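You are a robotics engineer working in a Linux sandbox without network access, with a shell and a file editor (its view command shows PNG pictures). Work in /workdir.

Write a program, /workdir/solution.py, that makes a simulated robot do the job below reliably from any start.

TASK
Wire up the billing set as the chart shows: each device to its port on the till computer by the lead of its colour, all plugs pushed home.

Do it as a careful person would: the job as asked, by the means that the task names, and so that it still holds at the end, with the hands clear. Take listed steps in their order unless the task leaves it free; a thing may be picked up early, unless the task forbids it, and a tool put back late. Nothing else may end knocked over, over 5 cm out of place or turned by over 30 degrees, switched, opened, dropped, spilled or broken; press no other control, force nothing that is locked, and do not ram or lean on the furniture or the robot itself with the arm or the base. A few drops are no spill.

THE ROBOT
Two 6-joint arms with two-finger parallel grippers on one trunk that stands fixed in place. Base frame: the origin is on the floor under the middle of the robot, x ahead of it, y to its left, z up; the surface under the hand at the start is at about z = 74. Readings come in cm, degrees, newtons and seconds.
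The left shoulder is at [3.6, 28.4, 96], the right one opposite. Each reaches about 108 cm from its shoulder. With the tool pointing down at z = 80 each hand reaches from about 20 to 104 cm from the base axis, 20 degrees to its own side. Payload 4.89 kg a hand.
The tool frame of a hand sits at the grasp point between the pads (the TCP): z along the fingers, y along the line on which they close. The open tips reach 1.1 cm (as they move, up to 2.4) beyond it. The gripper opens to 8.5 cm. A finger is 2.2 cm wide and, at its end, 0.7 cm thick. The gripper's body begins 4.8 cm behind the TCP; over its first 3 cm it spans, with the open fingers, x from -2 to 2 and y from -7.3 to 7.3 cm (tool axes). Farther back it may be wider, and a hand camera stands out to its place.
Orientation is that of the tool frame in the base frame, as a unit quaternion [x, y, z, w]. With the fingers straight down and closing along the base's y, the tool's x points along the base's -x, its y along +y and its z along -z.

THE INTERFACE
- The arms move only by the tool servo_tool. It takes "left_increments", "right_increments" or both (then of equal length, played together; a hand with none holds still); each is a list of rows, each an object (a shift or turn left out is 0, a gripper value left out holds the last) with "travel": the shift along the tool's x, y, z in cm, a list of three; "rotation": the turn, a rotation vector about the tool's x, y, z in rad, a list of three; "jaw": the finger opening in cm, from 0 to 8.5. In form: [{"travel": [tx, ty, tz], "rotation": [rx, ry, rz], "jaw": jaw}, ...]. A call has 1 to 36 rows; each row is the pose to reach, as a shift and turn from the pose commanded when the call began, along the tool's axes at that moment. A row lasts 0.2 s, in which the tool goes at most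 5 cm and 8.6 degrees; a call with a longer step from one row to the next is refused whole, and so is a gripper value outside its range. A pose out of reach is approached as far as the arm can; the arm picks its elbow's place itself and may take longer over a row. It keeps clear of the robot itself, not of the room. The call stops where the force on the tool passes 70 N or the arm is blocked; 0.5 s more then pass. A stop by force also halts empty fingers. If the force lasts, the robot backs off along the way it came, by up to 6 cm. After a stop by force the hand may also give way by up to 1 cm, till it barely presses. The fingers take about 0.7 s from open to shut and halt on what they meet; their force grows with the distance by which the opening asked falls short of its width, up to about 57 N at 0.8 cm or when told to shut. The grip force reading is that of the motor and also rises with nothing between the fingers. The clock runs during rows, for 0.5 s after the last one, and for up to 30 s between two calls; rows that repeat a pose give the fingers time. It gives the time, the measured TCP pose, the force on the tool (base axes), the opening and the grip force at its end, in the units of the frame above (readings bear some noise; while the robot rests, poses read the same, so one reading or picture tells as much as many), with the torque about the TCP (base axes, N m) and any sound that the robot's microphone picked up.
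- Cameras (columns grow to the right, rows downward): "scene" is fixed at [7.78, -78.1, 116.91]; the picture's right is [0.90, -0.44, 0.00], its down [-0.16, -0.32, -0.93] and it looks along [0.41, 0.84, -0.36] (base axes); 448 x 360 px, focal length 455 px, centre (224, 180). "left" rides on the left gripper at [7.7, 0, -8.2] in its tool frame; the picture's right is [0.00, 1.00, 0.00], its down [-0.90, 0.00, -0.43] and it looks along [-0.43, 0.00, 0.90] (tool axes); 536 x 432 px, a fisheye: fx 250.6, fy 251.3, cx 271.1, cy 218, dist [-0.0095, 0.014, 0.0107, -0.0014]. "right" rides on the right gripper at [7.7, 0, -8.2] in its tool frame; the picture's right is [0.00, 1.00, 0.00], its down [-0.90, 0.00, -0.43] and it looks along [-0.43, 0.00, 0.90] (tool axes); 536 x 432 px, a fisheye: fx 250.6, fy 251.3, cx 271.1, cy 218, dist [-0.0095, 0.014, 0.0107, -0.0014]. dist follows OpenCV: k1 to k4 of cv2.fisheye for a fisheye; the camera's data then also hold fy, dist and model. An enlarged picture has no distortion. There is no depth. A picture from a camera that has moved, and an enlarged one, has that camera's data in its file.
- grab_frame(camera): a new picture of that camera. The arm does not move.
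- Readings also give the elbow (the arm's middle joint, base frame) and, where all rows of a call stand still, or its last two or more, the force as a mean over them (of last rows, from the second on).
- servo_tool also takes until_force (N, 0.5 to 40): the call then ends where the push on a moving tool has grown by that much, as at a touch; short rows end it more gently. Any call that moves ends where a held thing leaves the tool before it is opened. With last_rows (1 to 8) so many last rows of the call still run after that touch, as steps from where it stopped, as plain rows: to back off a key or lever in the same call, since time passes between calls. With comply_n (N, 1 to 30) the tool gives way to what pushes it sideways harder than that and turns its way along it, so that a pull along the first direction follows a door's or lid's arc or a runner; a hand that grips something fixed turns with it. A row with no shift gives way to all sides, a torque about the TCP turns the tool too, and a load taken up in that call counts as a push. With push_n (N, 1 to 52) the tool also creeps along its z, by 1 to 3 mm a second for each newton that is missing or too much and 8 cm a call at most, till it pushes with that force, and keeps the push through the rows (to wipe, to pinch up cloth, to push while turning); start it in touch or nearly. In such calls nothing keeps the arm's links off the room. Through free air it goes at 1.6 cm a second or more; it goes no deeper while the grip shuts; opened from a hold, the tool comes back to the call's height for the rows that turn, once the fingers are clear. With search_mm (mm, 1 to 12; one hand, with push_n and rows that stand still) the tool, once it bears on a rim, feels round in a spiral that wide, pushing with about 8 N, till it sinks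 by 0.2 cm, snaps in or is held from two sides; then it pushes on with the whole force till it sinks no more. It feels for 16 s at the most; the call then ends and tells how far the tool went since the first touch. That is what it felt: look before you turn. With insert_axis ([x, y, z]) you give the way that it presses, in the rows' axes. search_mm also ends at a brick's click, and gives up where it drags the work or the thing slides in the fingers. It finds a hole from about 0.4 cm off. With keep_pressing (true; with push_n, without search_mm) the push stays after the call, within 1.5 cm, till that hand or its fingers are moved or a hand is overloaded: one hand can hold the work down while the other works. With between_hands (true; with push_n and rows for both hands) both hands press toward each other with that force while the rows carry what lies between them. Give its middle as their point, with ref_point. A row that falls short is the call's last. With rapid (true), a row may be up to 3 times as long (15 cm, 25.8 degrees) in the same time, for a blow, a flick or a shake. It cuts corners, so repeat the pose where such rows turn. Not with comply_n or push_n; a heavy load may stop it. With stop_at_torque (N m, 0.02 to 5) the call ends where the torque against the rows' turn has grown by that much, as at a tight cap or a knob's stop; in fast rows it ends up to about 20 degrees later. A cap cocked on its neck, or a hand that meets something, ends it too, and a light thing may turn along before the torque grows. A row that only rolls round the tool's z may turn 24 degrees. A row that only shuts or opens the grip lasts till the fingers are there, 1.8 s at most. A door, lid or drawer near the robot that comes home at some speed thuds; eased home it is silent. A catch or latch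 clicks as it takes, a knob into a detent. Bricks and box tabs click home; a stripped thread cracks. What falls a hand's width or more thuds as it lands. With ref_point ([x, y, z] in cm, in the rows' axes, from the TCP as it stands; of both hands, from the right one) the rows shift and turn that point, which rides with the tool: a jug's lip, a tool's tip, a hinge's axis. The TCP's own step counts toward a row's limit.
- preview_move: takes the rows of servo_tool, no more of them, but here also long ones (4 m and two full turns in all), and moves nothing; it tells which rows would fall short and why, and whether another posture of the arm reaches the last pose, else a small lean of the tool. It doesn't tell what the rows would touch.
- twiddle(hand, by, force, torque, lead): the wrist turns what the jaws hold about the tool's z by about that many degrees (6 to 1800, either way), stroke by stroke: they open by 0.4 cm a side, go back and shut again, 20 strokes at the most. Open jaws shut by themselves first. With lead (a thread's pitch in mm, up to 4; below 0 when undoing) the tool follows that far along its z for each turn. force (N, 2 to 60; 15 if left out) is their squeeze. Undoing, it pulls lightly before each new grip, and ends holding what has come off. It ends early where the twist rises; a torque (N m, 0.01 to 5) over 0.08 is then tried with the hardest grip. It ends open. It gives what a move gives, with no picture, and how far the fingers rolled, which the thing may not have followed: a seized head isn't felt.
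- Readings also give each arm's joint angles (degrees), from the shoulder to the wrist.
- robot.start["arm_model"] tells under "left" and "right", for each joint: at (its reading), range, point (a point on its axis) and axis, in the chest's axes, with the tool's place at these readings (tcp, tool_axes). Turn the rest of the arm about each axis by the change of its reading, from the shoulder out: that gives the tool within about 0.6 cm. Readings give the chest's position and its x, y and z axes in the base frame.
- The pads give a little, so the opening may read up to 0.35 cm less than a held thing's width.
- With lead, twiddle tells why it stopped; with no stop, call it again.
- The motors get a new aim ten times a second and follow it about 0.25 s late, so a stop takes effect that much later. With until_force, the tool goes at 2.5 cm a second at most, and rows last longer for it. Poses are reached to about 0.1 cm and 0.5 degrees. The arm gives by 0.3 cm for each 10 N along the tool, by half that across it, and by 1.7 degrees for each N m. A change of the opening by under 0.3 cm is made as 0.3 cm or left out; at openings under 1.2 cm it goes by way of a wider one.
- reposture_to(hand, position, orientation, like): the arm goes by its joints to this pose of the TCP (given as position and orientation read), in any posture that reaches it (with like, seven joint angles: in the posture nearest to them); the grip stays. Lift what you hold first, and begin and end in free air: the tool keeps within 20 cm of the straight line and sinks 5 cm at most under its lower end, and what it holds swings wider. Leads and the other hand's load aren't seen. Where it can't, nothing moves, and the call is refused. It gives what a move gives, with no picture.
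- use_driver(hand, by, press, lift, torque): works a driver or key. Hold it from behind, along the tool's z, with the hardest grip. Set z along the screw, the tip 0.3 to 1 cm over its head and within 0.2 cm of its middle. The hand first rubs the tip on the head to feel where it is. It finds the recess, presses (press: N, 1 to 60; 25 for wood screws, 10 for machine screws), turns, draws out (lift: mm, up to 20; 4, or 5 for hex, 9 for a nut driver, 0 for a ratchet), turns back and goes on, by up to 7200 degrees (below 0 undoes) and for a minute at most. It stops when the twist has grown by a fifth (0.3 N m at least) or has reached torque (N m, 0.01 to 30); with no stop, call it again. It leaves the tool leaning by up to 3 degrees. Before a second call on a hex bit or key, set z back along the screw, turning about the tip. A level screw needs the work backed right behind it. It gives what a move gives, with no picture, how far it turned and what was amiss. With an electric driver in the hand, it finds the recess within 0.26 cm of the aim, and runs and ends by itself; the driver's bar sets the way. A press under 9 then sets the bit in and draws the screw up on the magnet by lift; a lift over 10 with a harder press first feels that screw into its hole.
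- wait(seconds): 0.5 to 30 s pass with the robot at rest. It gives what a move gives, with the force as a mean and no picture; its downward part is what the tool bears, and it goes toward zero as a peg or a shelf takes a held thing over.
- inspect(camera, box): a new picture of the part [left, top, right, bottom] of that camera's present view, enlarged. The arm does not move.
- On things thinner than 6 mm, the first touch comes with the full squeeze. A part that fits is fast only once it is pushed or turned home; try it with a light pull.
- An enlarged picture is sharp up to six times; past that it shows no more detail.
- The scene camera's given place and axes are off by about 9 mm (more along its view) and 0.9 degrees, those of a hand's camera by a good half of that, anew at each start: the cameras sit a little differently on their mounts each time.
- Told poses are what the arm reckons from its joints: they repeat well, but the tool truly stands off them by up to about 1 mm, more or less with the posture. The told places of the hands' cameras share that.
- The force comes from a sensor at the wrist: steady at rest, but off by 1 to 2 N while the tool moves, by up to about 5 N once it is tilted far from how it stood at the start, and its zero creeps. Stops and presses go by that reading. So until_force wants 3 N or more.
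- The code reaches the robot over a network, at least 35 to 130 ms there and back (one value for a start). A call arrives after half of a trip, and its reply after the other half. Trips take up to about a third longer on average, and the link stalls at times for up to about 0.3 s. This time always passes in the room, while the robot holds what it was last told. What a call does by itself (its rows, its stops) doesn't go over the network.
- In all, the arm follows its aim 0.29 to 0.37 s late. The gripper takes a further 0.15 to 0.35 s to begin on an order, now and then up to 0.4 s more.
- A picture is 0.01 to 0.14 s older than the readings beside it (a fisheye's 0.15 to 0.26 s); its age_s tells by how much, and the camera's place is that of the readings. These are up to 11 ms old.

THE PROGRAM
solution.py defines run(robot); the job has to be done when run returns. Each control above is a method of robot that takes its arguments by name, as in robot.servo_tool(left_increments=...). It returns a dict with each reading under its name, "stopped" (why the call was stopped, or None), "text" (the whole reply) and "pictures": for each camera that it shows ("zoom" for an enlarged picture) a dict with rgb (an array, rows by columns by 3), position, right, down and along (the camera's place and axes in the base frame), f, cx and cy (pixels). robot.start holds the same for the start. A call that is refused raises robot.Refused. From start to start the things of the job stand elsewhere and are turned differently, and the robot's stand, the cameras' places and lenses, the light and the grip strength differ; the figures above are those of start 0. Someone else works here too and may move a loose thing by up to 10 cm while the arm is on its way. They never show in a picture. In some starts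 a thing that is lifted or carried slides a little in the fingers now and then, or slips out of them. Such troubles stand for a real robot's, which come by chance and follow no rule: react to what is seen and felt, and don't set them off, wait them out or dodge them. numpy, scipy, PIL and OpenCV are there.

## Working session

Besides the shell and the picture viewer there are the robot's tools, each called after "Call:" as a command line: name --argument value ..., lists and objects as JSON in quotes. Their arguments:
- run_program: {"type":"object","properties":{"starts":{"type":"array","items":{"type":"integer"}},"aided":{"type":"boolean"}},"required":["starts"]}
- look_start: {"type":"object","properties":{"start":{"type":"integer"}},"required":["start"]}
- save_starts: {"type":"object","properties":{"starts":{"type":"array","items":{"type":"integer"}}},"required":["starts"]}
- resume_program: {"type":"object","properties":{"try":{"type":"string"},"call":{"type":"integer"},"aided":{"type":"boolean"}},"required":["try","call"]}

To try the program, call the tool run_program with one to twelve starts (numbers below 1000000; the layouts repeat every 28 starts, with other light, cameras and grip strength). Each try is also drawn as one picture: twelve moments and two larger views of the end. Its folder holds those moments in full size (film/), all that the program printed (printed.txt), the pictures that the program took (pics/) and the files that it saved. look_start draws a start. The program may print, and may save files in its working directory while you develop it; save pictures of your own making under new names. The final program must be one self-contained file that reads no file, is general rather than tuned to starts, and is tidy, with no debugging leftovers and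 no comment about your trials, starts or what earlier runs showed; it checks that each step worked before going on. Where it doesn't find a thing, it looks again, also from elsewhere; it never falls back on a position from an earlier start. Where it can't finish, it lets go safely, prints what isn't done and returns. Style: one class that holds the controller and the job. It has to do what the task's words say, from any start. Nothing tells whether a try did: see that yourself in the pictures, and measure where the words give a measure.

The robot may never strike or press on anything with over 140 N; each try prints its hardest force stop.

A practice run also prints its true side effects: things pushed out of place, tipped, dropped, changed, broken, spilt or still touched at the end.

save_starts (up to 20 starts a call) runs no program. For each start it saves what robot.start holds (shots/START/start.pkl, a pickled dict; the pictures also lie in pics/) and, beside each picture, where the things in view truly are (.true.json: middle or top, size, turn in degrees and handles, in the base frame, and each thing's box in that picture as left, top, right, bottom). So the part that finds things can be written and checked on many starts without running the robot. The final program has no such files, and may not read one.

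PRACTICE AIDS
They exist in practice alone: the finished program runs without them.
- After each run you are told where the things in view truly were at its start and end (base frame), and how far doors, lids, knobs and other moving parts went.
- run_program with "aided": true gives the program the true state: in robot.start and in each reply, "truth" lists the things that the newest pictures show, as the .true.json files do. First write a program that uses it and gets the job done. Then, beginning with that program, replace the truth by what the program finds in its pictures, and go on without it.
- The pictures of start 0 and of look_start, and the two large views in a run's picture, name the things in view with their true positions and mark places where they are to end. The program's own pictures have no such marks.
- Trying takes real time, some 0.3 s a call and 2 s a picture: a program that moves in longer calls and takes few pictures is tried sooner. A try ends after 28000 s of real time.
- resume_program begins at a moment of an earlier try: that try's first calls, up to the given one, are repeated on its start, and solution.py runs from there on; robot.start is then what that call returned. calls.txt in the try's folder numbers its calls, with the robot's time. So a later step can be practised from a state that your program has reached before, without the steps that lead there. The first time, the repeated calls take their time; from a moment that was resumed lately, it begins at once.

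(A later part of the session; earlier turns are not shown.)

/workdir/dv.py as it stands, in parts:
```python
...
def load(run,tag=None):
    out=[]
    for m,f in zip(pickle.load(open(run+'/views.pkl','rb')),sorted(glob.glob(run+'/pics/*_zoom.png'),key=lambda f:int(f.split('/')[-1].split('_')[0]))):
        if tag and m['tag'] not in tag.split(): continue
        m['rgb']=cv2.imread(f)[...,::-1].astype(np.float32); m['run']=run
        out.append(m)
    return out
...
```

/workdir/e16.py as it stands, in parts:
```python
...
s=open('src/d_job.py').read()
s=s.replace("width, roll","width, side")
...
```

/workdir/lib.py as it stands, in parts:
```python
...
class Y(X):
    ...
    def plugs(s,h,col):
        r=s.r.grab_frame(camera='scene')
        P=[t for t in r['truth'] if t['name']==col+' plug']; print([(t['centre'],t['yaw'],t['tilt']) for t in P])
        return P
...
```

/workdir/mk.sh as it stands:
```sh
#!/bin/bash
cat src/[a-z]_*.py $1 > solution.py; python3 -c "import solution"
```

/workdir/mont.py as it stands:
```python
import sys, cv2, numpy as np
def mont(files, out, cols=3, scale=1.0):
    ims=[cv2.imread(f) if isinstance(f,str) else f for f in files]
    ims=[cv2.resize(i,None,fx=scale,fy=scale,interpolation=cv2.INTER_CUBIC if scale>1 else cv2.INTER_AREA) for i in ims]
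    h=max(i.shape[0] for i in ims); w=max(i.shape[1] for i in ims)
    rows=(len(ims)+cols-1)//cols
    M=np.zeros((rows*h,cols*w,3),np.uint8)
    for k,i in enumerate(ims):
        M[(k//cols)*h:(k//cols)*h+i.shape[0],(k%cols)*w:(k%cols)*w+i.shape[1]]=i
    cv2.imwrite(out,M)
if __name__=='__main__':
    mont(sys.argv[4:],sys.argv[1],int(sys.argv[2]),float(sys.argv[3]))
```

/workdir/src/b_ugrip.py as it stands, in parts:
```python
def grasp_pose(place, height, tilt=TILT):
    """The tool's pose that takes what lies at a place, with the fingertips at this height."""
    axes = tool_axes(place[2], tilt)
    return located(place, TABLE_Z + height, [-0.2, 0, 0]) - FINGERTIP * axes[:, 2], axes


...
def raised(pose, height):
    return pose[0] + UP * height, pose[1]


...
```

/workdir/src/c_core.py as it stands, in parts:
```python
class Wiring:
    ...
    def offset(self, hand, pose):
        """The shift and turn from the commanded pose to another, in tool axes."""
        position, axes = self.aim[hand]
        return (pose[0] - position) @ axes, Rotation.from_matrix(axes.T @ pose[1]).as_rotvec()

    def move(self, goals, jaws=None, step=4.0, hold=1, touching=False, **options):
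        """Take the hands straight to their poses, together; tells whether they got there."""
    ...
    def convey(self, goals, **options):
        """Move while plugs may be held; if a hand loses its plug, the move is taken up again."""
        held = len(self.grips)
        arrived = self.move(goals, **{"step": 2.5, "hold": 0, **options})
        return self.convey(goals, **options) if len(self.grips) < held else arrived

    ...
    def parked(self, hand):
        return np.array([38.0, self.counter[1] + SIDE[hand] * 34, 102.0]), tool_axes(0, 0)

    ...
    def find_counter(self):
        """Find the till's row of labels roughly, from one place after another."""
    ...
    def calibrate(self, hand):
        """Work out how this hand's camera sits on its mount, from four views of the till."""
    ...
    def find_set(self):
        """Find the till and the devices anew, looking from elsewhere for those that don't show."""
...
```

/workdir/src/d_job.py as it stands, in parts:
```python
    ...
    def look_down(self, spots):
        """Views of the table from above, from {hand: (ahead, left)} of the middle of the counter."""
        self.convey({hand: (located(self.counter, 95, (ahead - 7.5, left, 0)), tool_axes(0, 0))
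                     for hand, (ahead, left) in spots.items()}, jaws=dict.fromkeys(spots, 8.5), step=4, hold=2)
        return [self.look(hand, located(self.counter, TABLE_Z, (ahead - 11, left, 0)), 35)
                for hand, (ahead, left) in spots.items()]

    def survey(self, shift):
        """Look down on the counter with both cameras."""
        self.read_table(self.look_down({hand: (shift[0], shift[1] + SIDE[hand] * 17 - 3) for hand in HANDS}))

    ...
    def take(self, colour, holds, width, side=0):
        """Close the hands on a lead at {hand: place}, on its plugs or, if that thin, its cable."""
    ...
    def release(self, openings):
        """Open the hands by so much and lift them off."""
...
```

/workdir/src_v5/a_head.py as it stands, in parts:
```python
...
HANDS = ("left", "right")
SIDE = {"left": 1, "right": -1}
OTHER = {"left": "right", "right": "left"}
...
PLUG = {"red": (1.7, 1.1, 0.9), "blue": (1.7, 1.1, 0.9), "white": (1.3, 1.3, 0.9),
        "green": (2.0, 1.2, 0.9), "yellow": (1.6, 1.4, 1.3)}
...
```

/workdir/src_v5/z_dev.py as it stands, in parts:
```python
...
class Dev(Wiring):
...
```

View /workdir/view/a.png

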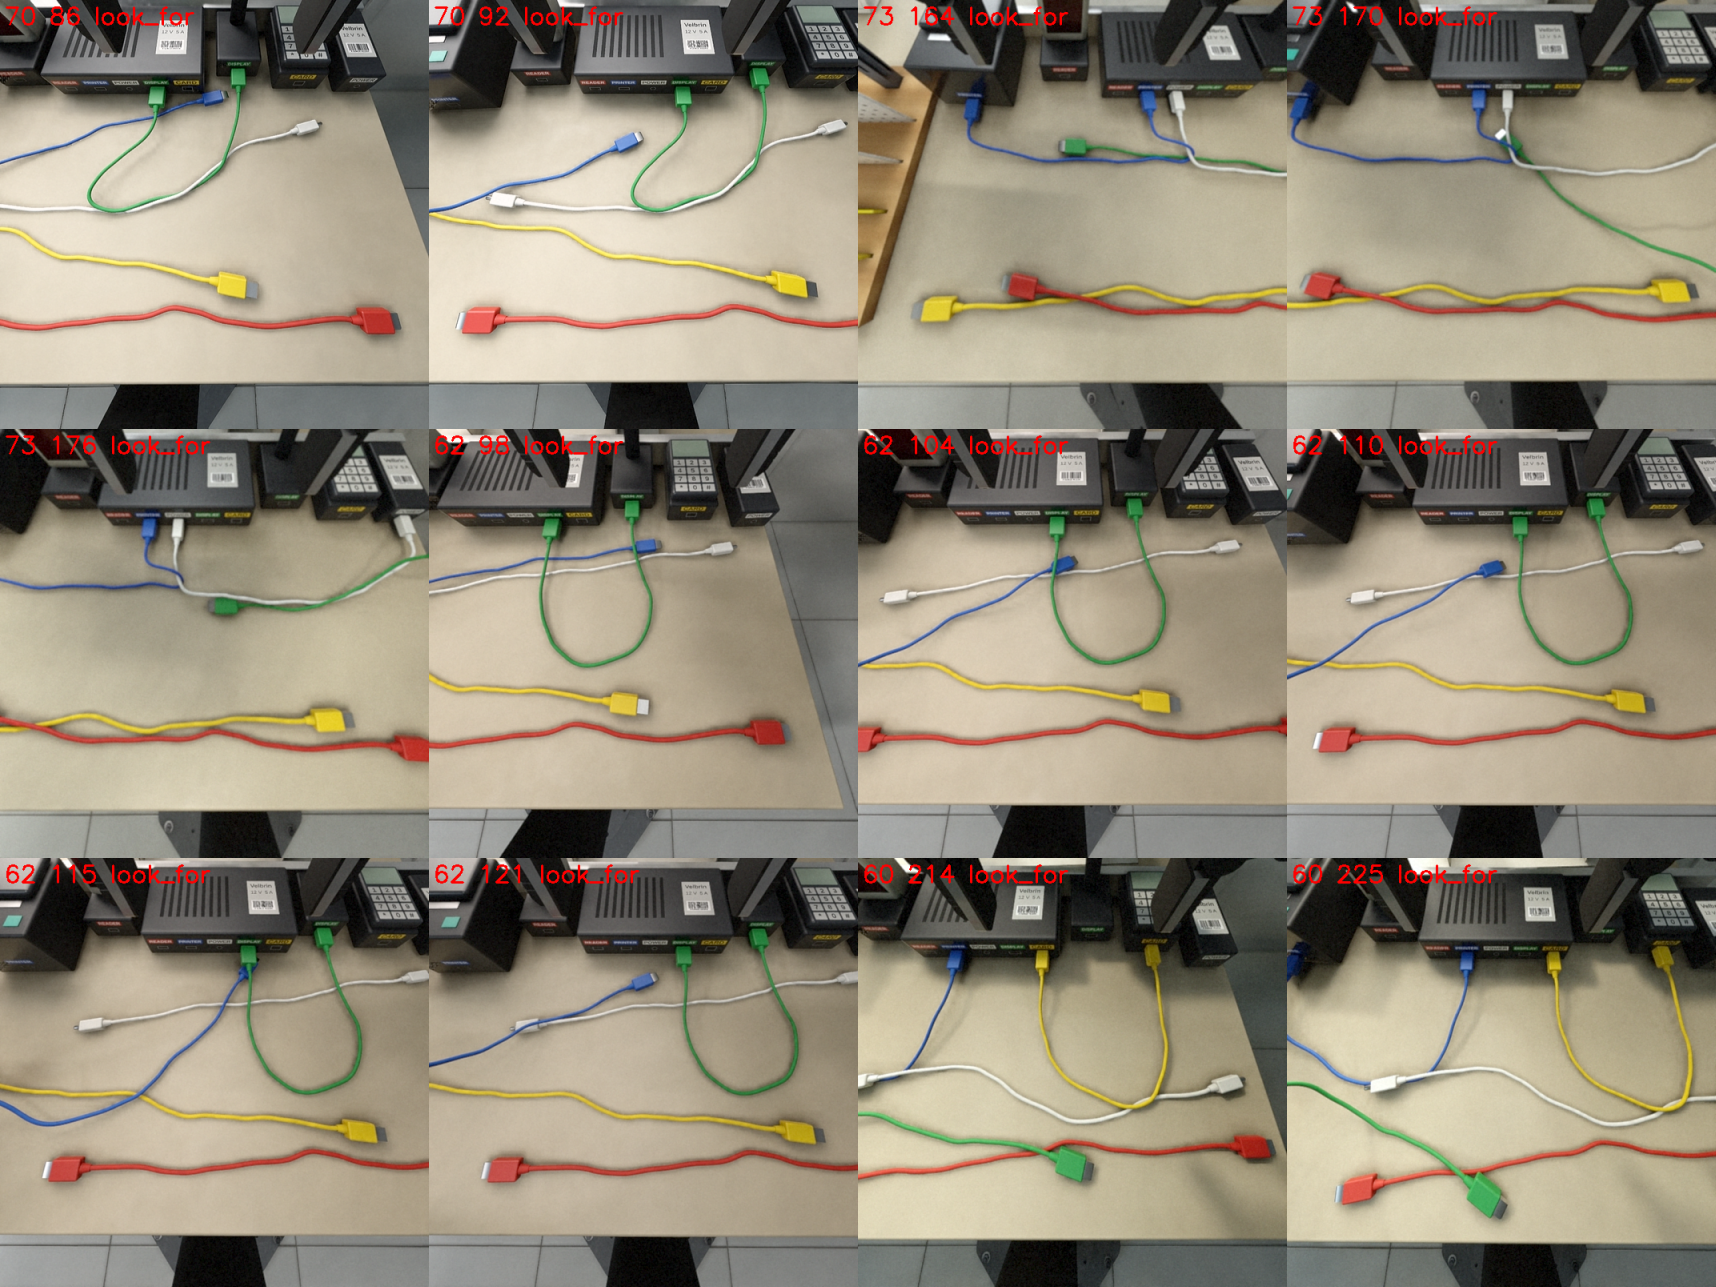

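```bash
cd /workdir && cat hl.py; python3 hl.py '024_*' | head -70; cat > x_apart.py <<'EOF'

def run(robot):
    w = Dev(robot)
    w.counter = np.array([52., 0, 0])
    for h in (21, 12, 4):
        for yaw, x in ((115, 31), (90, 42), (45, 36)):
            w.move({'right': w.parked('right')})
            ok = w.move({'left': raised(grasp_pose(np.array([x, 28., yaw]), 0), h + 3)})
            out = []
            for px, pyaw in ((44, -65), (42, -90), (32, -115)):
                best = None
                for d in range(32, 8, -2):
                    p = grasp_pose(np.array([px, 28. - d, pyaw]), 0)
                    rows = [{"travel": s.tolist(), "rotation": t.tolist()} for s, t in (w.offset('right', q) for q in (raised(p, 14), raised(p, 3)))]
                    r = w.robot.preview_move(right_increments=rows)
                    if 'every row is in reach' not in r['text']: break
                    best = d
                out.append(best)
            print(h, yaw, x, ok, out, r['text'][:160].replace('\n', ' ') if h == 21 else '')
EOF
./mk.sh x_apart.py
```

```text
import glob,re,sys,numpy as np
for r in sorted(glob.glob('runs/'+sys.argv[1])):
    L=[l for l in open(r+'/log.txt') if re.search(r'\] (haul|look for)',l)]; out=[]
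    vec=lambda l:[np.array(x.split(),float) for x in re.findall(r'\[([-\d. ]+)\]',l[l.index(']')+1:])]
    for a,b,c in zip(L,L[1:],L[2:]):
        if 'haul' in b and 'None' not in b and 'look' in c and '()' not in c and '()' not in a:
            p0=vec(a)[0]; spot,pred=vec(b); p1=vec(c)[0]; h=int(re.search(r'\] (\d+) \[',b).group(1))
            out.append(f"{b.split()[3][0]}h{h}:{np.linalg.norm((pred-p0)[:2]):.0f}/{np.linalg.norm((p1-p0)[:2]):.0f} d{np.linalg.norm((p1-spot)[:2]):.1f} x{p1[0]-pred[0]:+.1f}")
    print(r[9:],' | '.join(out))
start58 bh27:10/11 d34.2 x+2.3 | bh27:0/2 d33.4 x+0.6 | bh5:0/0 d34.6 x+0.0 | gh5:6/6 d43.7 x+0.2
start60 bh24:8/9 d36.2 x+0.6 | yh17:5/7 d39.1 x+0.3 | gh5:1/1 d43.6 x+0.2 | gh5:5/5 d43.7 x-0.2 | gh30:12/13 d31.5 x-3.9 | wh17:9/10 d39.4 x-0.4
start61 gh12:5/5 d41.6 x-0.1 | bh5:6/6 d43.5 x+0.2 | wh5:10/11 d43.7 x-4.0 | wh5:9/9 d43.8 x+0.3 | yh30:20/24 d29.1 x-2.9 | rh5:12/12 d43.7 x-0.5
start62 gh12:9/9 d41.7 x-0.1 | bh27:12/13 d34.2 x+1.9 | bh30:3/5 d31.0 x+0.8 | bh5:0/4 d37.6 x+3.1 | bh30:4/5 d31.9 x+0.7 | wh5:5/6 d43.4 x+0.5 | yh5:10/10 d43.7 x-1.5 | bh5:0/0 d31.1 x-0.0
start64 yh5:5/5 d43.6 x-0.4 | bh30:16/18 d31.3 x+3.8 | gh21:14/19 d34.1 x-0.9
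start66 gh24:18/20 d35.1 x-0.3 | rh12:5/6 d41.5 x-0.0
start67 gh12:12/12 d41.5 x-0.7 | bh24:0/3 d34.4 x+1.1 | bh27:0/3 d32.2 x+1.0 | bh27:0/2 d33.4 x+0.3 | bh27:1/2 d34.1 x+1.3 | bh27:1/1 d34.7 x+0.4 | bh27:0/9 d42.8 x-0.9 | bh24:0/4 d33.2 x-0.4
start69 wh5:6/6 d43.9 x+0.9 | gh17:9/13 d38.4 x+5.2 | gh24:0/0 d37.3 x-0.0
start70 bh30:14/16 d30.2 x-0.8 | yh5:6/6 d43.6 x+1.2 | yh21:5/7 d36.7 x-0.1 | bh5:0/0 d38.7 x+0.4
start73 gh27:14/15 d35.6 x+5.2 | gh30:4/7 d30.8 x-3.9
start79 bh17:1/3 d38.6 x-0.0
start80 wh5:6/7 d43.3 x-0.4 | bh12:5/5 d41.5 x-0.1
```

Call:
run_program --starts '[70]' --aided true

```text
start 70: the program ran to its end; ended at 62 s after 287 calls; force stops 0; side effects: none; picture: runs/025_start70/film.png
truly, at the start (base frame, cm): blue lead middle [44.2, 9.6, 74.3]; blue plug middle [42.0, 30.8, 74.5], turned -12.0 degrees; blue plug middle [50.8, -11.3, 74.5], turned -165.0 degrees; red lead middle [26.5, -4.9, 74.3]; red plug middle [26.6, 17.2, 74.5], turned 0.0 degrees; red plug middle [26.6, -26.9, 74.5], turned 180.0 degrees; green lead middle [42.7, -8.2, 74.3]; green plug middle [47.1, 13.4, 74.6], turned -17.0 degrees; green plug middle [40.4, -30.2, 74.6], turned 174.0 degrees; yellow lead middle [33.0, 8.6, 74.3]; yellow plug middle [36.6, 30.6, 74.7], turned -9.0 degrees; yellow plug middle [29.4, -13.4, 74.7], turned 171.0 degrees; white lead middle [41.3, -2.8, 74.4]; white plug middle [37.5, 18.9, 74.6], turned 13.0 degrees; white plug middle [47.0, -24.0, 74.6], turned -159.0 degrees; bar code reader middle [57.6, 16.0, 80.7], turned -88.0 degrees
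truly, at the end (base frame, cm): blue lead middle [44.2, 9.6, 74.3]; blue plug middle [42.0, 30.8, 74.5], turned -12.0 degrees; blue plug middle [50.8, -11.3, 74.5], turned -165.0 degrees; red lead middle [26.5, -4.9, 74.3]; red plug middle [26.6, 17.2, 74.5], turned 0.0 degrees; red plug middle [26.6, -26.9, 74.5], turned 180.0 degrees; green lead middle [42.7, -8.2, 74.3]; green plug middle [47.1, 13.4, 74.6], turned -17.0 degrees; green plug middle [40.4, -30.2, 74.6], turned 174.0 degrees; yellow lead middle [33.0, 8.6, 74.3]; yellow plug middle [36.6, 30.6, 74.7], turned -9.0 degrees; yellow plug middle [29.4, -13.4, 74.7], turned 171.0 degrees; white lead middle [41.3, -2.8, 74.4]; white plug middle [37.5, 18.9, 74.6], turned 13.0 degrees; white plug middle [47.0, -24.0, 74.6], turned -159.0 degrees; back panel middle [41.7, 45.3, 79.4], turned -90.0 degrees
21 115 31 True [16, 16, 20] right hand would fall short: row 1, 2 (row 1: the arm would meet the other arm; short by 0.4 cm and 1.0 degrees; no clear posture reaches the last pose from her
21 90 42 True [22, 22, 12] right hand would fall short: row 2 (row 2: the arm would meet the other arm; short by 11.0 cm and 0.0 degrees; no clear posture reaches the last pose from here;
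21 45 36 True [16, 16, 16] right hand would fall short: row 1, 2 (row 1: the arm would meet the other arm; short by 0.6 cm and 1.0 degrees; another posture of the arm reaches the last pos
12 115 31 True [12, 12, 20] 
12 90 42 True [20, 20, 16] 
12 45 36 True [14, 14, 16] 
4 115 31 True [10, 10, 18] 
4 90 42 True [18, 18, 16] 
4 45 36 True [10, 10, 16]
```

```bash
cd /workdir && cat > x_h.py <<'EOF'

def run(robot):
    w = Dev(robot)
    print([(j['at'], j['range']) for j in robot.start['arm_model']['right']['joints']] if 'joints' in robot.start['arm_model']['right'] else robot.start['arm_model']['right'])
    w.find_counter()
    for hand in HANDS: w.calibrate(hand)
    w.find_set(); w.survey((0, 0))
    for colour, hand in (('white', 'left'), ('red', 'right')):
        p = w.plugs[colour][0 if hand == 'left' else 1]; o = OTHER[hand]
        if not w.take(colour, {hand: p}, PLUG[colour][0]): continue
        out = []
        for h in (12, 17, 21, 24, 27, 30, 33):
            w.convey({hand: raised(grasp_pose(p, 0), h)})
            w.look_down({o: (0, p[1] - w.counter[1] - SIDE[hand] * 32)})
            t = min((t for t in w.robot.truth if t['name'] == colour + ' plug'), key=lambda t: t['centre'][2])
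            out.append(f"h{h} d{np.linalg.norm(np.array(t['centre'][:2]) - p[:2]):.1f} z{t['centre'][2]:.2f} t{t['tilt']}")
        print(colour, ' | '.join(out))
        w.convey({o: w.parked(o)})
        w.convey({hand: raised(grasp_pose(p, 0), 1)}); w.release({hand: 3}); w.survey((0, 0))
EOF
./mk.sh x_h.py
```

```text
(no output)
```

Call:
run_program --starts '[26,54]' --aided true

```text
start 26: the program ran to its end; ended at 121 s after 98 calls; force stops 0; side effects: bw red lead a on the floor; bw red lead b on the floor; picture: runs/026_start26/film.png
truly, at the start (base frame, cm): blue lead middle [43.9, 4.7, 74.3]; blue plug middle [45.8, 26.6, 74.5], turned -13.0 degrees; blue plug middle [42.6, -17.4, 74.5], turned 176.0 degrees; red lead middle [31.1, -7.0, 74.3]; red plug middle [32.6, 15.0, 74.5], turned -4.0 degrees; red plug middle [29.7, -29.1, 74.5], turned 176.0 degrees; green lead middle [45.2, -1.9, 74.3]; green plug middle [46.7, 20.2, 74.6], turned -5.0 degrees; green plug middle [43.9, -23.9, 74.6], turned 177.0 degrees; yellow lead middle [36.9, 5.5, 74.3]; yellow plug middle [40.0, 27.6, 74.7], turned -8.0 degrees; yellow plug middle [33.8, -16.6, 74.7], turned 172.0 degrees; white lead middle [39.5, -4.1, 74.3]; white plug middle [41.0, 18.0, 74.6], turned -4.0 degrees; white plug middle [38.0, -26.1, 74.6], turned 176.0 degrees; price display middle [64.2, -14.9, 83.0], turned -90.0 degrees
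truly, at the end (base frame, cm): blue lead middle [43.9, 4.7, 74.3]; blue plug middle [45.8, 26.6, 74.5], turned -13.0 degrees; blue plug middle [42.6, -17.4, 74.5], turned 176.0 degrees; red lead middle [18.4, -13.7, 0.5]; red plug middle [0.2, -21.9, 0.5], turned -86.0 degrees; red plug middle [27.0, 3.7, 0.5], turned 164.0 degrees; green lead middle [45.2, -1.9, 74.3]; green plug middle [46.7, 20.2, 74.6], turned -5.0 degrees; green plug middle [43.9, -23.9, 74.6], turned 177.0 degrees; yellow lead middle [36.8, 5.5, 74.3]; yellow plug middle [40.0, 27.6, 74.7], turned -8.0 degrees; yellow plug middle [33.8, -16.6, 74.7], turned 172.0 degrees; white lead middle [41.9, 8.1, 75.7]; white plug middle [40.2, 18.0, 75.6], turned 52.0 degrees; white plug middle [39.5, -9.1, 74.6], turned -131.0 degrees; price display middle [64.2, -14.9, 83.0], turned -90.0 degrees
{'at': [1.05, 9.52, 0.0, 98.79, 108.33, 90.0, 1.08], 'range': [[-170.0, 170.0], [-95.0, 112.0], [0.0, 0.0], [2.0, 164.0], [-66.0, 273.0], [-170.0, 170.0], [-175.0, 175.0]], 'point': [[6.0, -42.0, 0.0], [5.75, -28.2, 0.0], [5.75, -28.2, 0.0], [13.01, -41.17, 41.91], [50.22, -40.49, 29.6], [49.99, -27.79, 29.6], [59.99, -27.61, 19.6]], 'axis': [[0.0, 0.0, 1.0], [-0.0183, 0.9998, 0.0], [0.0, 0.0, 0.0], [-0.0183, 0.9998, 0.0], [0.0183, -0.9998, 0.0], [-0.9998, -0.0183, -0.0004], [0.0004, 0.0, -1.0]], 'slides': [False, False, False, False, False, False, False], 'tcp': [60.0, -27.61, 5.4], 'tool_axes': [[-1.0, 0.0005, -0.0004], [0.0005, 1.0, 0.0], [0.0004, 0.0, -1.0]]}
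white h12 d41.6 z74.60 t90 | h17 d39.3 z74.60 t90 | h21 d36.8 z74.70 t89 | h24 d35.2 z74.90 t81 | h27 d33.3 z75.00 t72 | h30 d30.7 z75.20 t63 | h33 d27.4 z75.40 t57
red h12 d41.5 z74.50 t90 | h17 d39.2 z74.50 t90 | h21 d36.6 z74.50 t90 | h24 d34.4 z74.60 t87 | h27 d32.8 z74.90 t76 | h30 d30.7 z75.10 t65 | h33 d26.7 z75.20 t61

start 54: the program ran to its end; ended at 128 s after 98 calls; force stops 0; side effects: bw red lead a on the floor; bw red lead b on the floor; picture: runs/026_start54/film.png
truly, at the start (base frame, cm): blue lead middle [43.8, 4.7, 74.3]; blue plug middle [45.8, 26.7, 74.5], turned -13.0 degrees; blue plug middle [42.6, -17.3, 74.5], turned 176.0 degrees; red lead middle [31.1, -7.0, 74.3]; red plug middle [32.6, 15.0, 74.5], turned -4.0 degrees; red plug middle [29.7, -29.1, 74.5], turned 176.0 degrees; green lead middle [45.2, -1.8, 74.3]; green plug middle [46.7, 20.2, 74.6], turned -5.0 degrees; green plug middle [43.9, -23.9, 74.6], turned 177.0 degrees; yellow lead middle [36.9, 5.5, 74.3]; yellow plug middle [40.0, 27.6, 74.7], turned -8.0 degrees; yellow plug middle [33.8, -16.6, 74.7], turned 172.0 degrees; white lead middle [39.5, -4.1, 74.3]; white plug middle [41.0, 18.0, 74.6], turned -4.0 degrees; white plug middle [38.0, -26.1, 74.6], turned 176.0 degrees; bar code reader middle [63.2, 16.1, 80.7], turned -88.0 degrees
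truly, at the end (base frame, cm): blue lead middle [43.9, 4.7, 74.3]; blue plug middle [45.8, 26.7, 74.5], turned -13.0 degrees; blue plug middle [42.6, -17.3, 74.5], turned 176.0 degrees; red lead middle [18.7, -24.6, 0.4]; red plug middle [7.4, -43.0, 0.5], turned 147.0 degrees; red plug middle [33.0, -9.0, 0.5], turned -44.0 degrees; green lead middle [45.2, -1.8, 74.3]; green plug middle [46.7, 20.2, 74.6], turned -5.0 degrees; green plug middle [43.9, -23.9, 74.6], turned 177.0 degrees; yellow lead middle [36.9, 5.5, 74.3]; yellow plug middle [40.0, 27.6, 74.7], turned -8.0 degrees; yellow plug middle [33.8, -16.6, 74.7], turned 172.0 degrees; white lead middle [42.2, 8.3, 75.7]; white plug middle [40.3, 17.9, 75.6], turned 53.0 degrees; white plug middle [39.7, -9.0, 74.6], turned -129.0 degrees; price display middle [64.2, -14.9, 83.0], turned -90.0 degrees
{'at': [-0.25, 2.15, 0.0, 96.91, 99.06, 90.01, -0.32], 'range': [[-170.0, 170.0], [-95.0, 112.0], [0.0, 0.0], [2.0, 164.0], [-66.0, 273.0], [-170.0, 170.0], [-175.0, 175.0]], 'point': [[6.0, -42.0, 0.0], [6.06, -28.2, 0.0], [6.06, -28.2, 0.0], [7.6, -41.31, 42.47], [46.31, -41.48, 36.3], [46.36, -28.78, 36.3], [56.36, -28.82, 26.3]], 'axis': [[0.0, 0.0, 1.0], [0.0044, 1.0, 0.0], [0.0, 0.0, 0.0], [0.0044, 1.0, 0.0], [-0.0044, -1.0, 0.0], [-1.0, 0.0044, -0.0001], [0.0001, -0.0002, -1.0]], 'slides': [False, False, False, False, False, False, False], 'tcp': [56.36, -28.83, 12.1], 'tool_axes': [[-1.0, -0.0012, -0.0001], [-0.0012, 1.0, -0.0002], [0.0001, -0.0002, -1.0]]}
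white h12 d41.5 z74.60 t90 | h17 d39.2 z74.60 t90 | h21 d36.7 z74.70 t89 | h24 d35.1 z74.90 t81 | h27 d33.2 z75.00 t72 | h30 d30.7 z75.20 t63 | h33 d27.3 z75.40 t57
red h12 d41.4 z74.50 t90 | h17 d39.2 z74.50 t90 | h21 d36.5 z74.50 t90 | h24 d34.6 z74.70 t85 | h27 d32.8 z74.90 t76 | h30 d30.6 z75.10 t65 | h33 d26.9 z75.30 t60
```

```bash
cd /workdir && python3 sh.py 024_start60 170 720 6 .42
```

```text
Traceback (most recent call last):
  File "/workdir/sh.py", line 14, in <module>
    cv2.arrowedLine(im,o.px(p),o.px(t),(255,0,255),2,tipLength=.15); txt.append('T'+w[3][0]+('('+''.join(x[0] for x in re.findall('[a-z]+',re.search(r'\((.*?)\)',l).group(1)))+')'))
                                                                                                                                           ^^^^^^^^^^^^^^^^^^^^^^^^^^^^^^^
AttributeError: 'NoneType' object has no attribute 'group'
```

View /workdir/view/a.png

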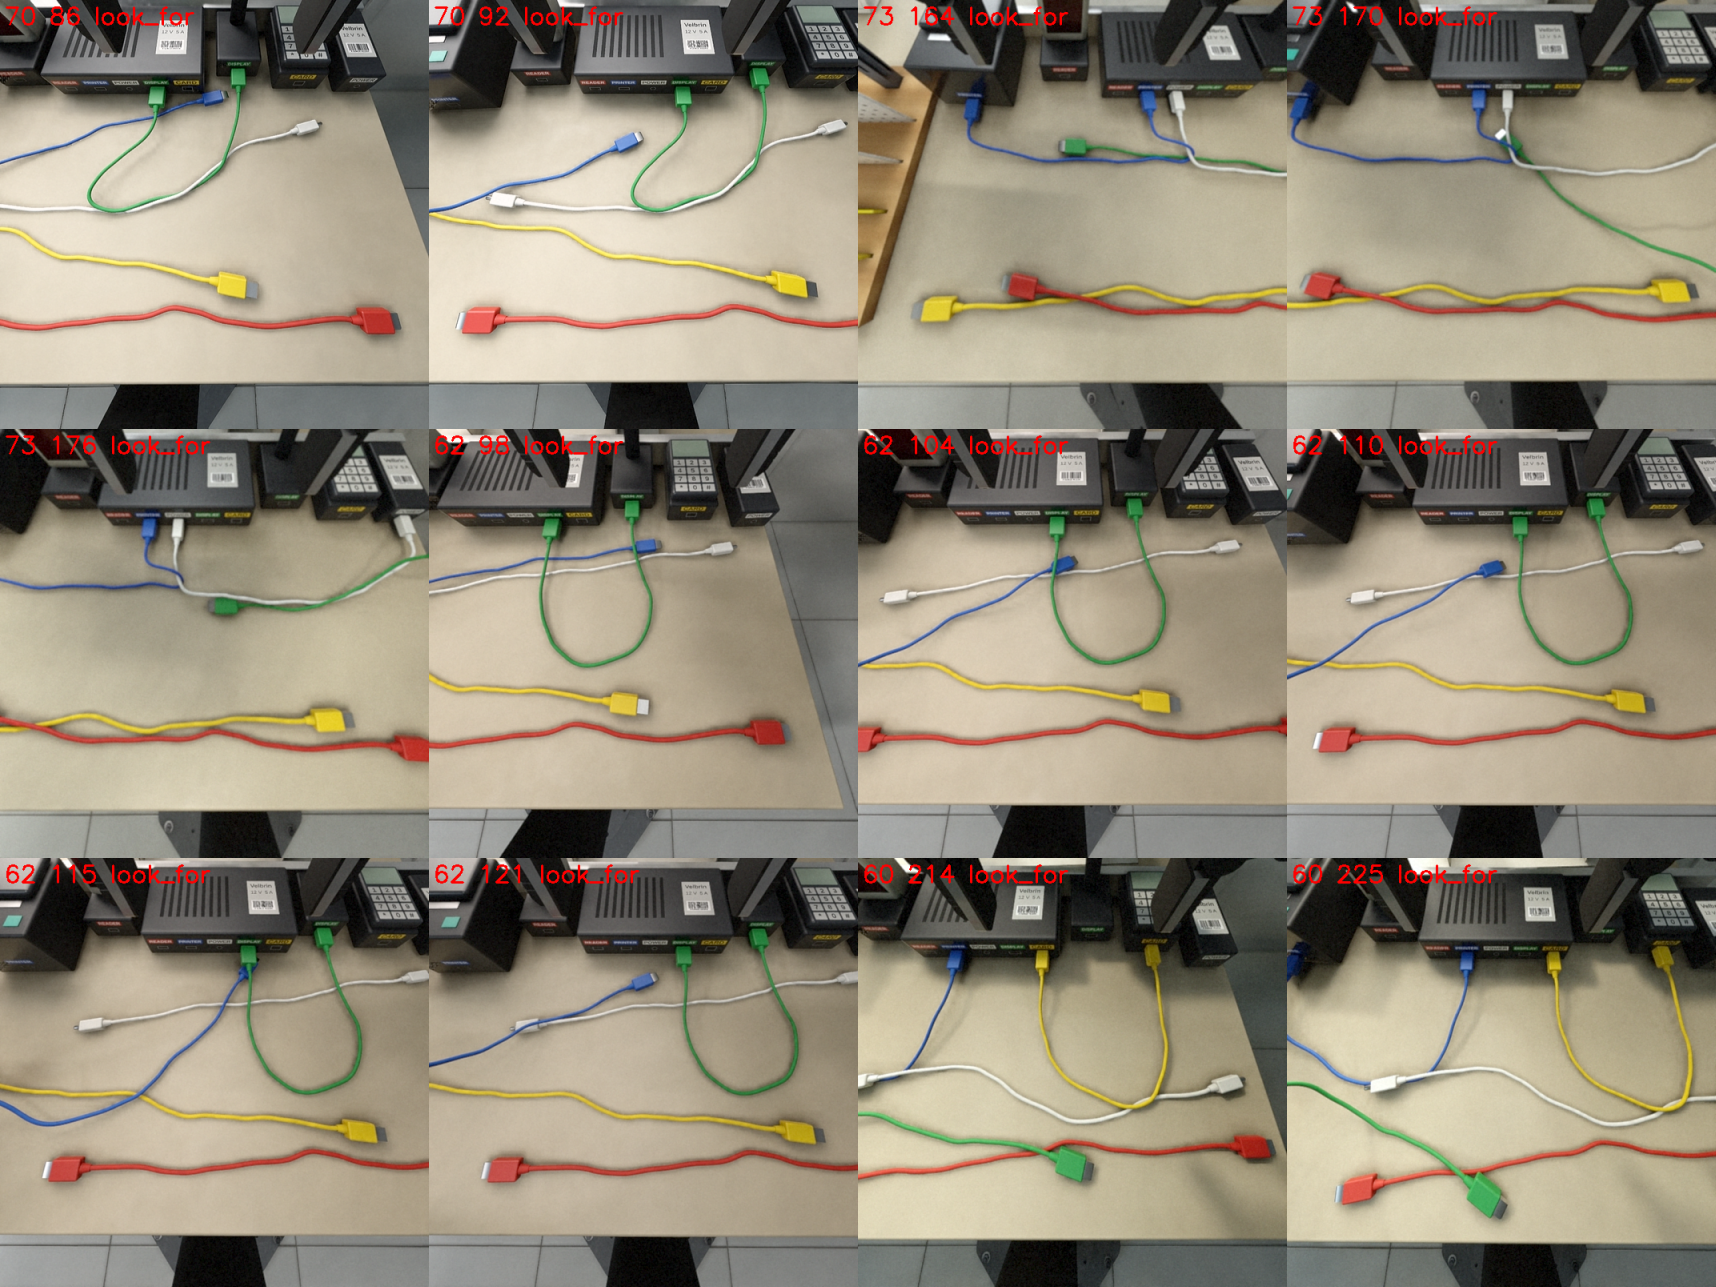

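```bash
cd /workdir && ./mk.sh && python3 - <<'EOF'
s=open('sh.py').read()
i=s.index("txt.append('T'"); j=s.index('\n',i)
open('sh.py','w').write(s[:i]+"txt.append('T'+w[3][0]+w[5][0])"+s[j:])
EOF
python3 sh.py 024_start60 20 660 6 .36
```

```text
(no output)
```

View /workdir/view/a.png

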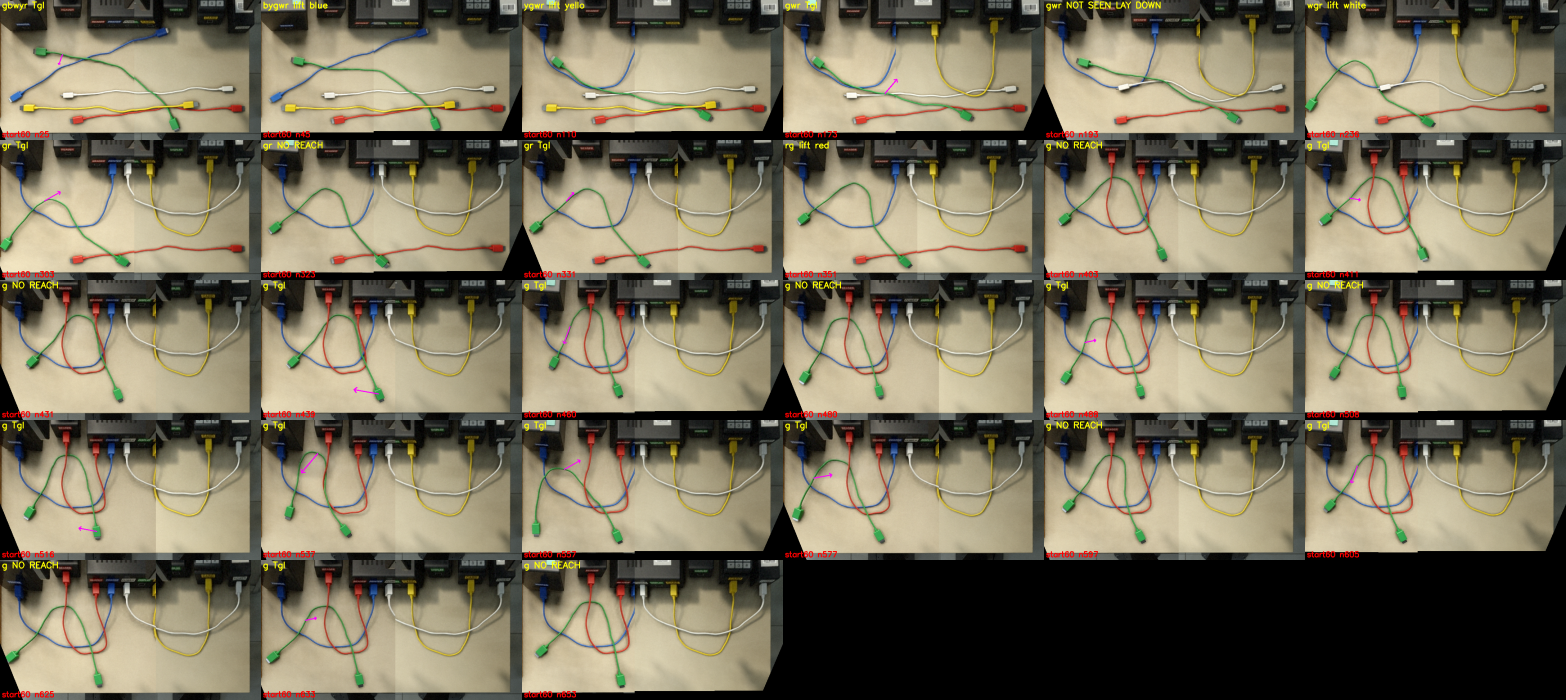

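```bash
cd /workdir && grep -l LOST runs/*/log.txt | while read f; do echo "$f $(grep -c LOST $f) $(grep LOST $f | head -3 | cut -c1-50 | tr '\n' ';') $(tail -1 $f | cut -c1-30)"; done; ls runs | wc -l; grep -h SLID runs/02[34]*/log.txt | cut -c1-70
```

```text
runs/017_start19/log.txt 1 [117 164s] LOST {'right'} tug; [427 591s] END 10
runs/018_start23/log.txt 1 [253 336s] LOST {'left'} lift_out; [721 944s] END 9
runs/021_start32/log.txt 2 [212 308s] LOST {'right'} lift_out;[452 635s] LOST {'right'} lift_out; [756 1050s] END 9
runs/023_start8/log.txt 1 [110 167s] LOST {'right'} lift_out; [423 677s] END 10
113
[58 82s] SLID right blue [0.33 6.  ] 0.11
[60 84s] SLID right blue [-0.17 -7.5 ] 0.11
[287 422s] SLID right red [0.33 6.  ] 0.11
[289 424s] SLID right red [-0.17 -7.5 ] 0.13
[128 183s] SLID left green [ 0.25 -1.5 ] 0.05
[118 154s] SLID left blue [ 0.18 12.  ] 0.15
[120 156s] SLID left blue [ -0.12 -12.  ] 0.12
[134 179s] SLID right blue [0.2 9. ] 0.06
[136 182s] SLID right blue [-0.12 -9.  ] 0.03
[256 368s] SLID right yellow [-0.27 -4.5 ] 0.06
[329 489s] SLID right yellow [-0.55 10.5 ] 0.03
[348 525s] SLID right yellow [ -0.92 -18.  ] 0.00
[76 118s] SLID left blue [0.3 1.5] 0.04
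[84 159s] SLID right blue [0.23 4.  ] 0.06
[100 187s] SLID right blue [-0.19 -6.  ] 0.06
[281 468s] SLID left yellow [0.08 4.  ] -0.00
[136 212s] SLID right blue [ 0.59 -2.  ] 0.08
[195 300s] SLID left green [0.29 0.  ] 0.01
```

```bash
cd /workdir && cat > sl.py <<'EOF'
exec(open('dv.py').read())
import re,glob
# sl.py PATTERN: fitted slide against the truth at the near sighting
for r in sorted(glob.glob('runs/'+sys.argv[1])):
    V={v['n']:v for v in pickle.load(open(r+'/views.pkl','rb'))}
    L=open(r+'/log.txt').read().split('\n')
    for k,l in enumerate(L):
        m=re.match(r'\[(\d+) \d+s\] (SLID|grip) (\w+) (\w+) \[(.*?)\]',l)
        if not m or not V[int(m[1])]['truth']: continue
        v=V[int(m[1])]; rise,pitch=map(float,m[5].split())
        t=min((t for t in v['truth'] if t['name']==m[4]+' plug'),key=lambda t:np.linalg.norm(np.array(t['centre'])-v['tool'][0]))
        dz=t['centre'][2]-76.2; tip=rise+2.3*np.radians(pitch)
        nxt=next((x for x in L[k:] if '] push' in x or 'PUSH' in x),'')
        if m[2]=='SLID' or abs(tip)>.17 or abs(dz)>.15 or abs(t['tilt']-90)>3 or 'SEARCH' in nxt: print(r[9:],m[1],m[2],m[4],rise,pitch,f'tip {tip:.2f} | true dz {dz:.1f} tilt {t["tilt"]}','FAIL' if 'PUSH' in nxt else 'search' if 'SEARCH' in nxt else '')
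EOF
python3 sl.py '024_*'; grep -A1 'SHORT push' runs/024_*/log.txt | cut -c1-330
```

```text
start58 84 SLID blue 0.23 4.0 tip 0.39 | true dz 0.2 tilt 88 FAIL
start58 100 SLID blue -0.19 -6.0 tip -0.43 | true dz -0.1 tilt 82 
start61 282 grip yellow -0.07 0.0 tip -0.07 | true dz -0.2 tilt 93 
start62 191 grip white -0.01 -4.0 tip -0.17 | true dz 0.0 tilt 90 
start62 281 SLID yellow 0.08 4.0 tip 0.24 | true dz 0.2 tilt 94 
start64 119 grip blue -0.13 4.0 tip 0.03 | true dz -0.1 tilt 95 
start64 136 SLID blue 0.59 -2.0 tip 0.51 | true dz 0.3 tilt 87 search
start66 135 grip green -0.13 4.0 tip 0.03 | true dz -0.2 tilt 95 
start69 195 SLID green 0.29 0.0 tip 0.29 | true dz 0.0 tilt 93 search
start69 304 grip red -0.25 4.0 tip -0.09 | true dz -0.2 tilt 93 
start70 396 grip blue -0.13 8.0 tip 0.19 | true dz -0.3 tilt 101 search
start79 203 grip white 0.02 4.0 tip 0.18 | true dz 0.0 tilt 90 
runs/024_start58/log.txt:[95 182s] SHORT push row 2 (right hand): it sank and bears again, or is held from two {right:([-0.79  0.37 -0.69] [-4.2 -0.4  1.5])}
runs/024_start58/log.txt-[95 182s] PUSH FAILED blue till -1.1:5 -0.9:11 -0.8:15 -0.8:23 -0.8:27 -0.8:34 -0.7:38 -0.7:47 SEARCH [ 0.09 -0.35  0.76] None stopped in row 2 (right hand): it sank and bears again, or is held from two sides; the commanded pose is now the measured one
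--
runs/024_start64/log.txt:[145 231s] SHORT push row 2 (right hand): it sank and bears again, or is held from two {right:([-1.46 -0.01 -0.32] [-2.   0.7 -0.2])}
runs/024_start64/log.txt-[145 231s] push blue till -1.3:12 -1.3:16 -1.3:21 -1.2:29 -1.2:38 -1.2:44 SEARCH [0.28 0.   0.37] snap stopped in row 2 (right hand): it sank and bears again, or is held from two sides; the commanded pose is now the measured one
--
runs/024_start69/log.txt:[206 332s] SHORT push row 2 (left hand): it sank and bears again, or is held from two  {left:([-0.93 -0.57 -0.23] [-3.6 -1.9  2.4])}
runs/024_start69/log.txt-[206 332s] push green till -1.1:4 -1.0:14 -1.0:22 -0.9:28 -0.9:35 -0.6:34 -0.4:36 -0.4:41 SEARCH [0.53 0.64 0.26] snap stopped in row 2 (left hand): it sank and bears again, or is held from two sides; the commanded pose is now the measured one
--
runs/024_start70/log.txt:[407 616s] SHORT push row 2 (right hand): it sank and bears again, or is held from two {right:([-0.93  0.09 -0.28] [-4.  -0.6  2.4])}
runs/024_start70/log.txt-[407 616s] push blue till -1.0:2 -0.8:8 -0.7:14 -0.7:22 -0.7:28 -0.6:30 -0.5:35 -0.4:41 SEARCH [ 0.51 -0.09  0.27] snap stopped in row 2 (right hand): it sank and bears again, or is held from two sides; the commanded pose is now the measured one
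```

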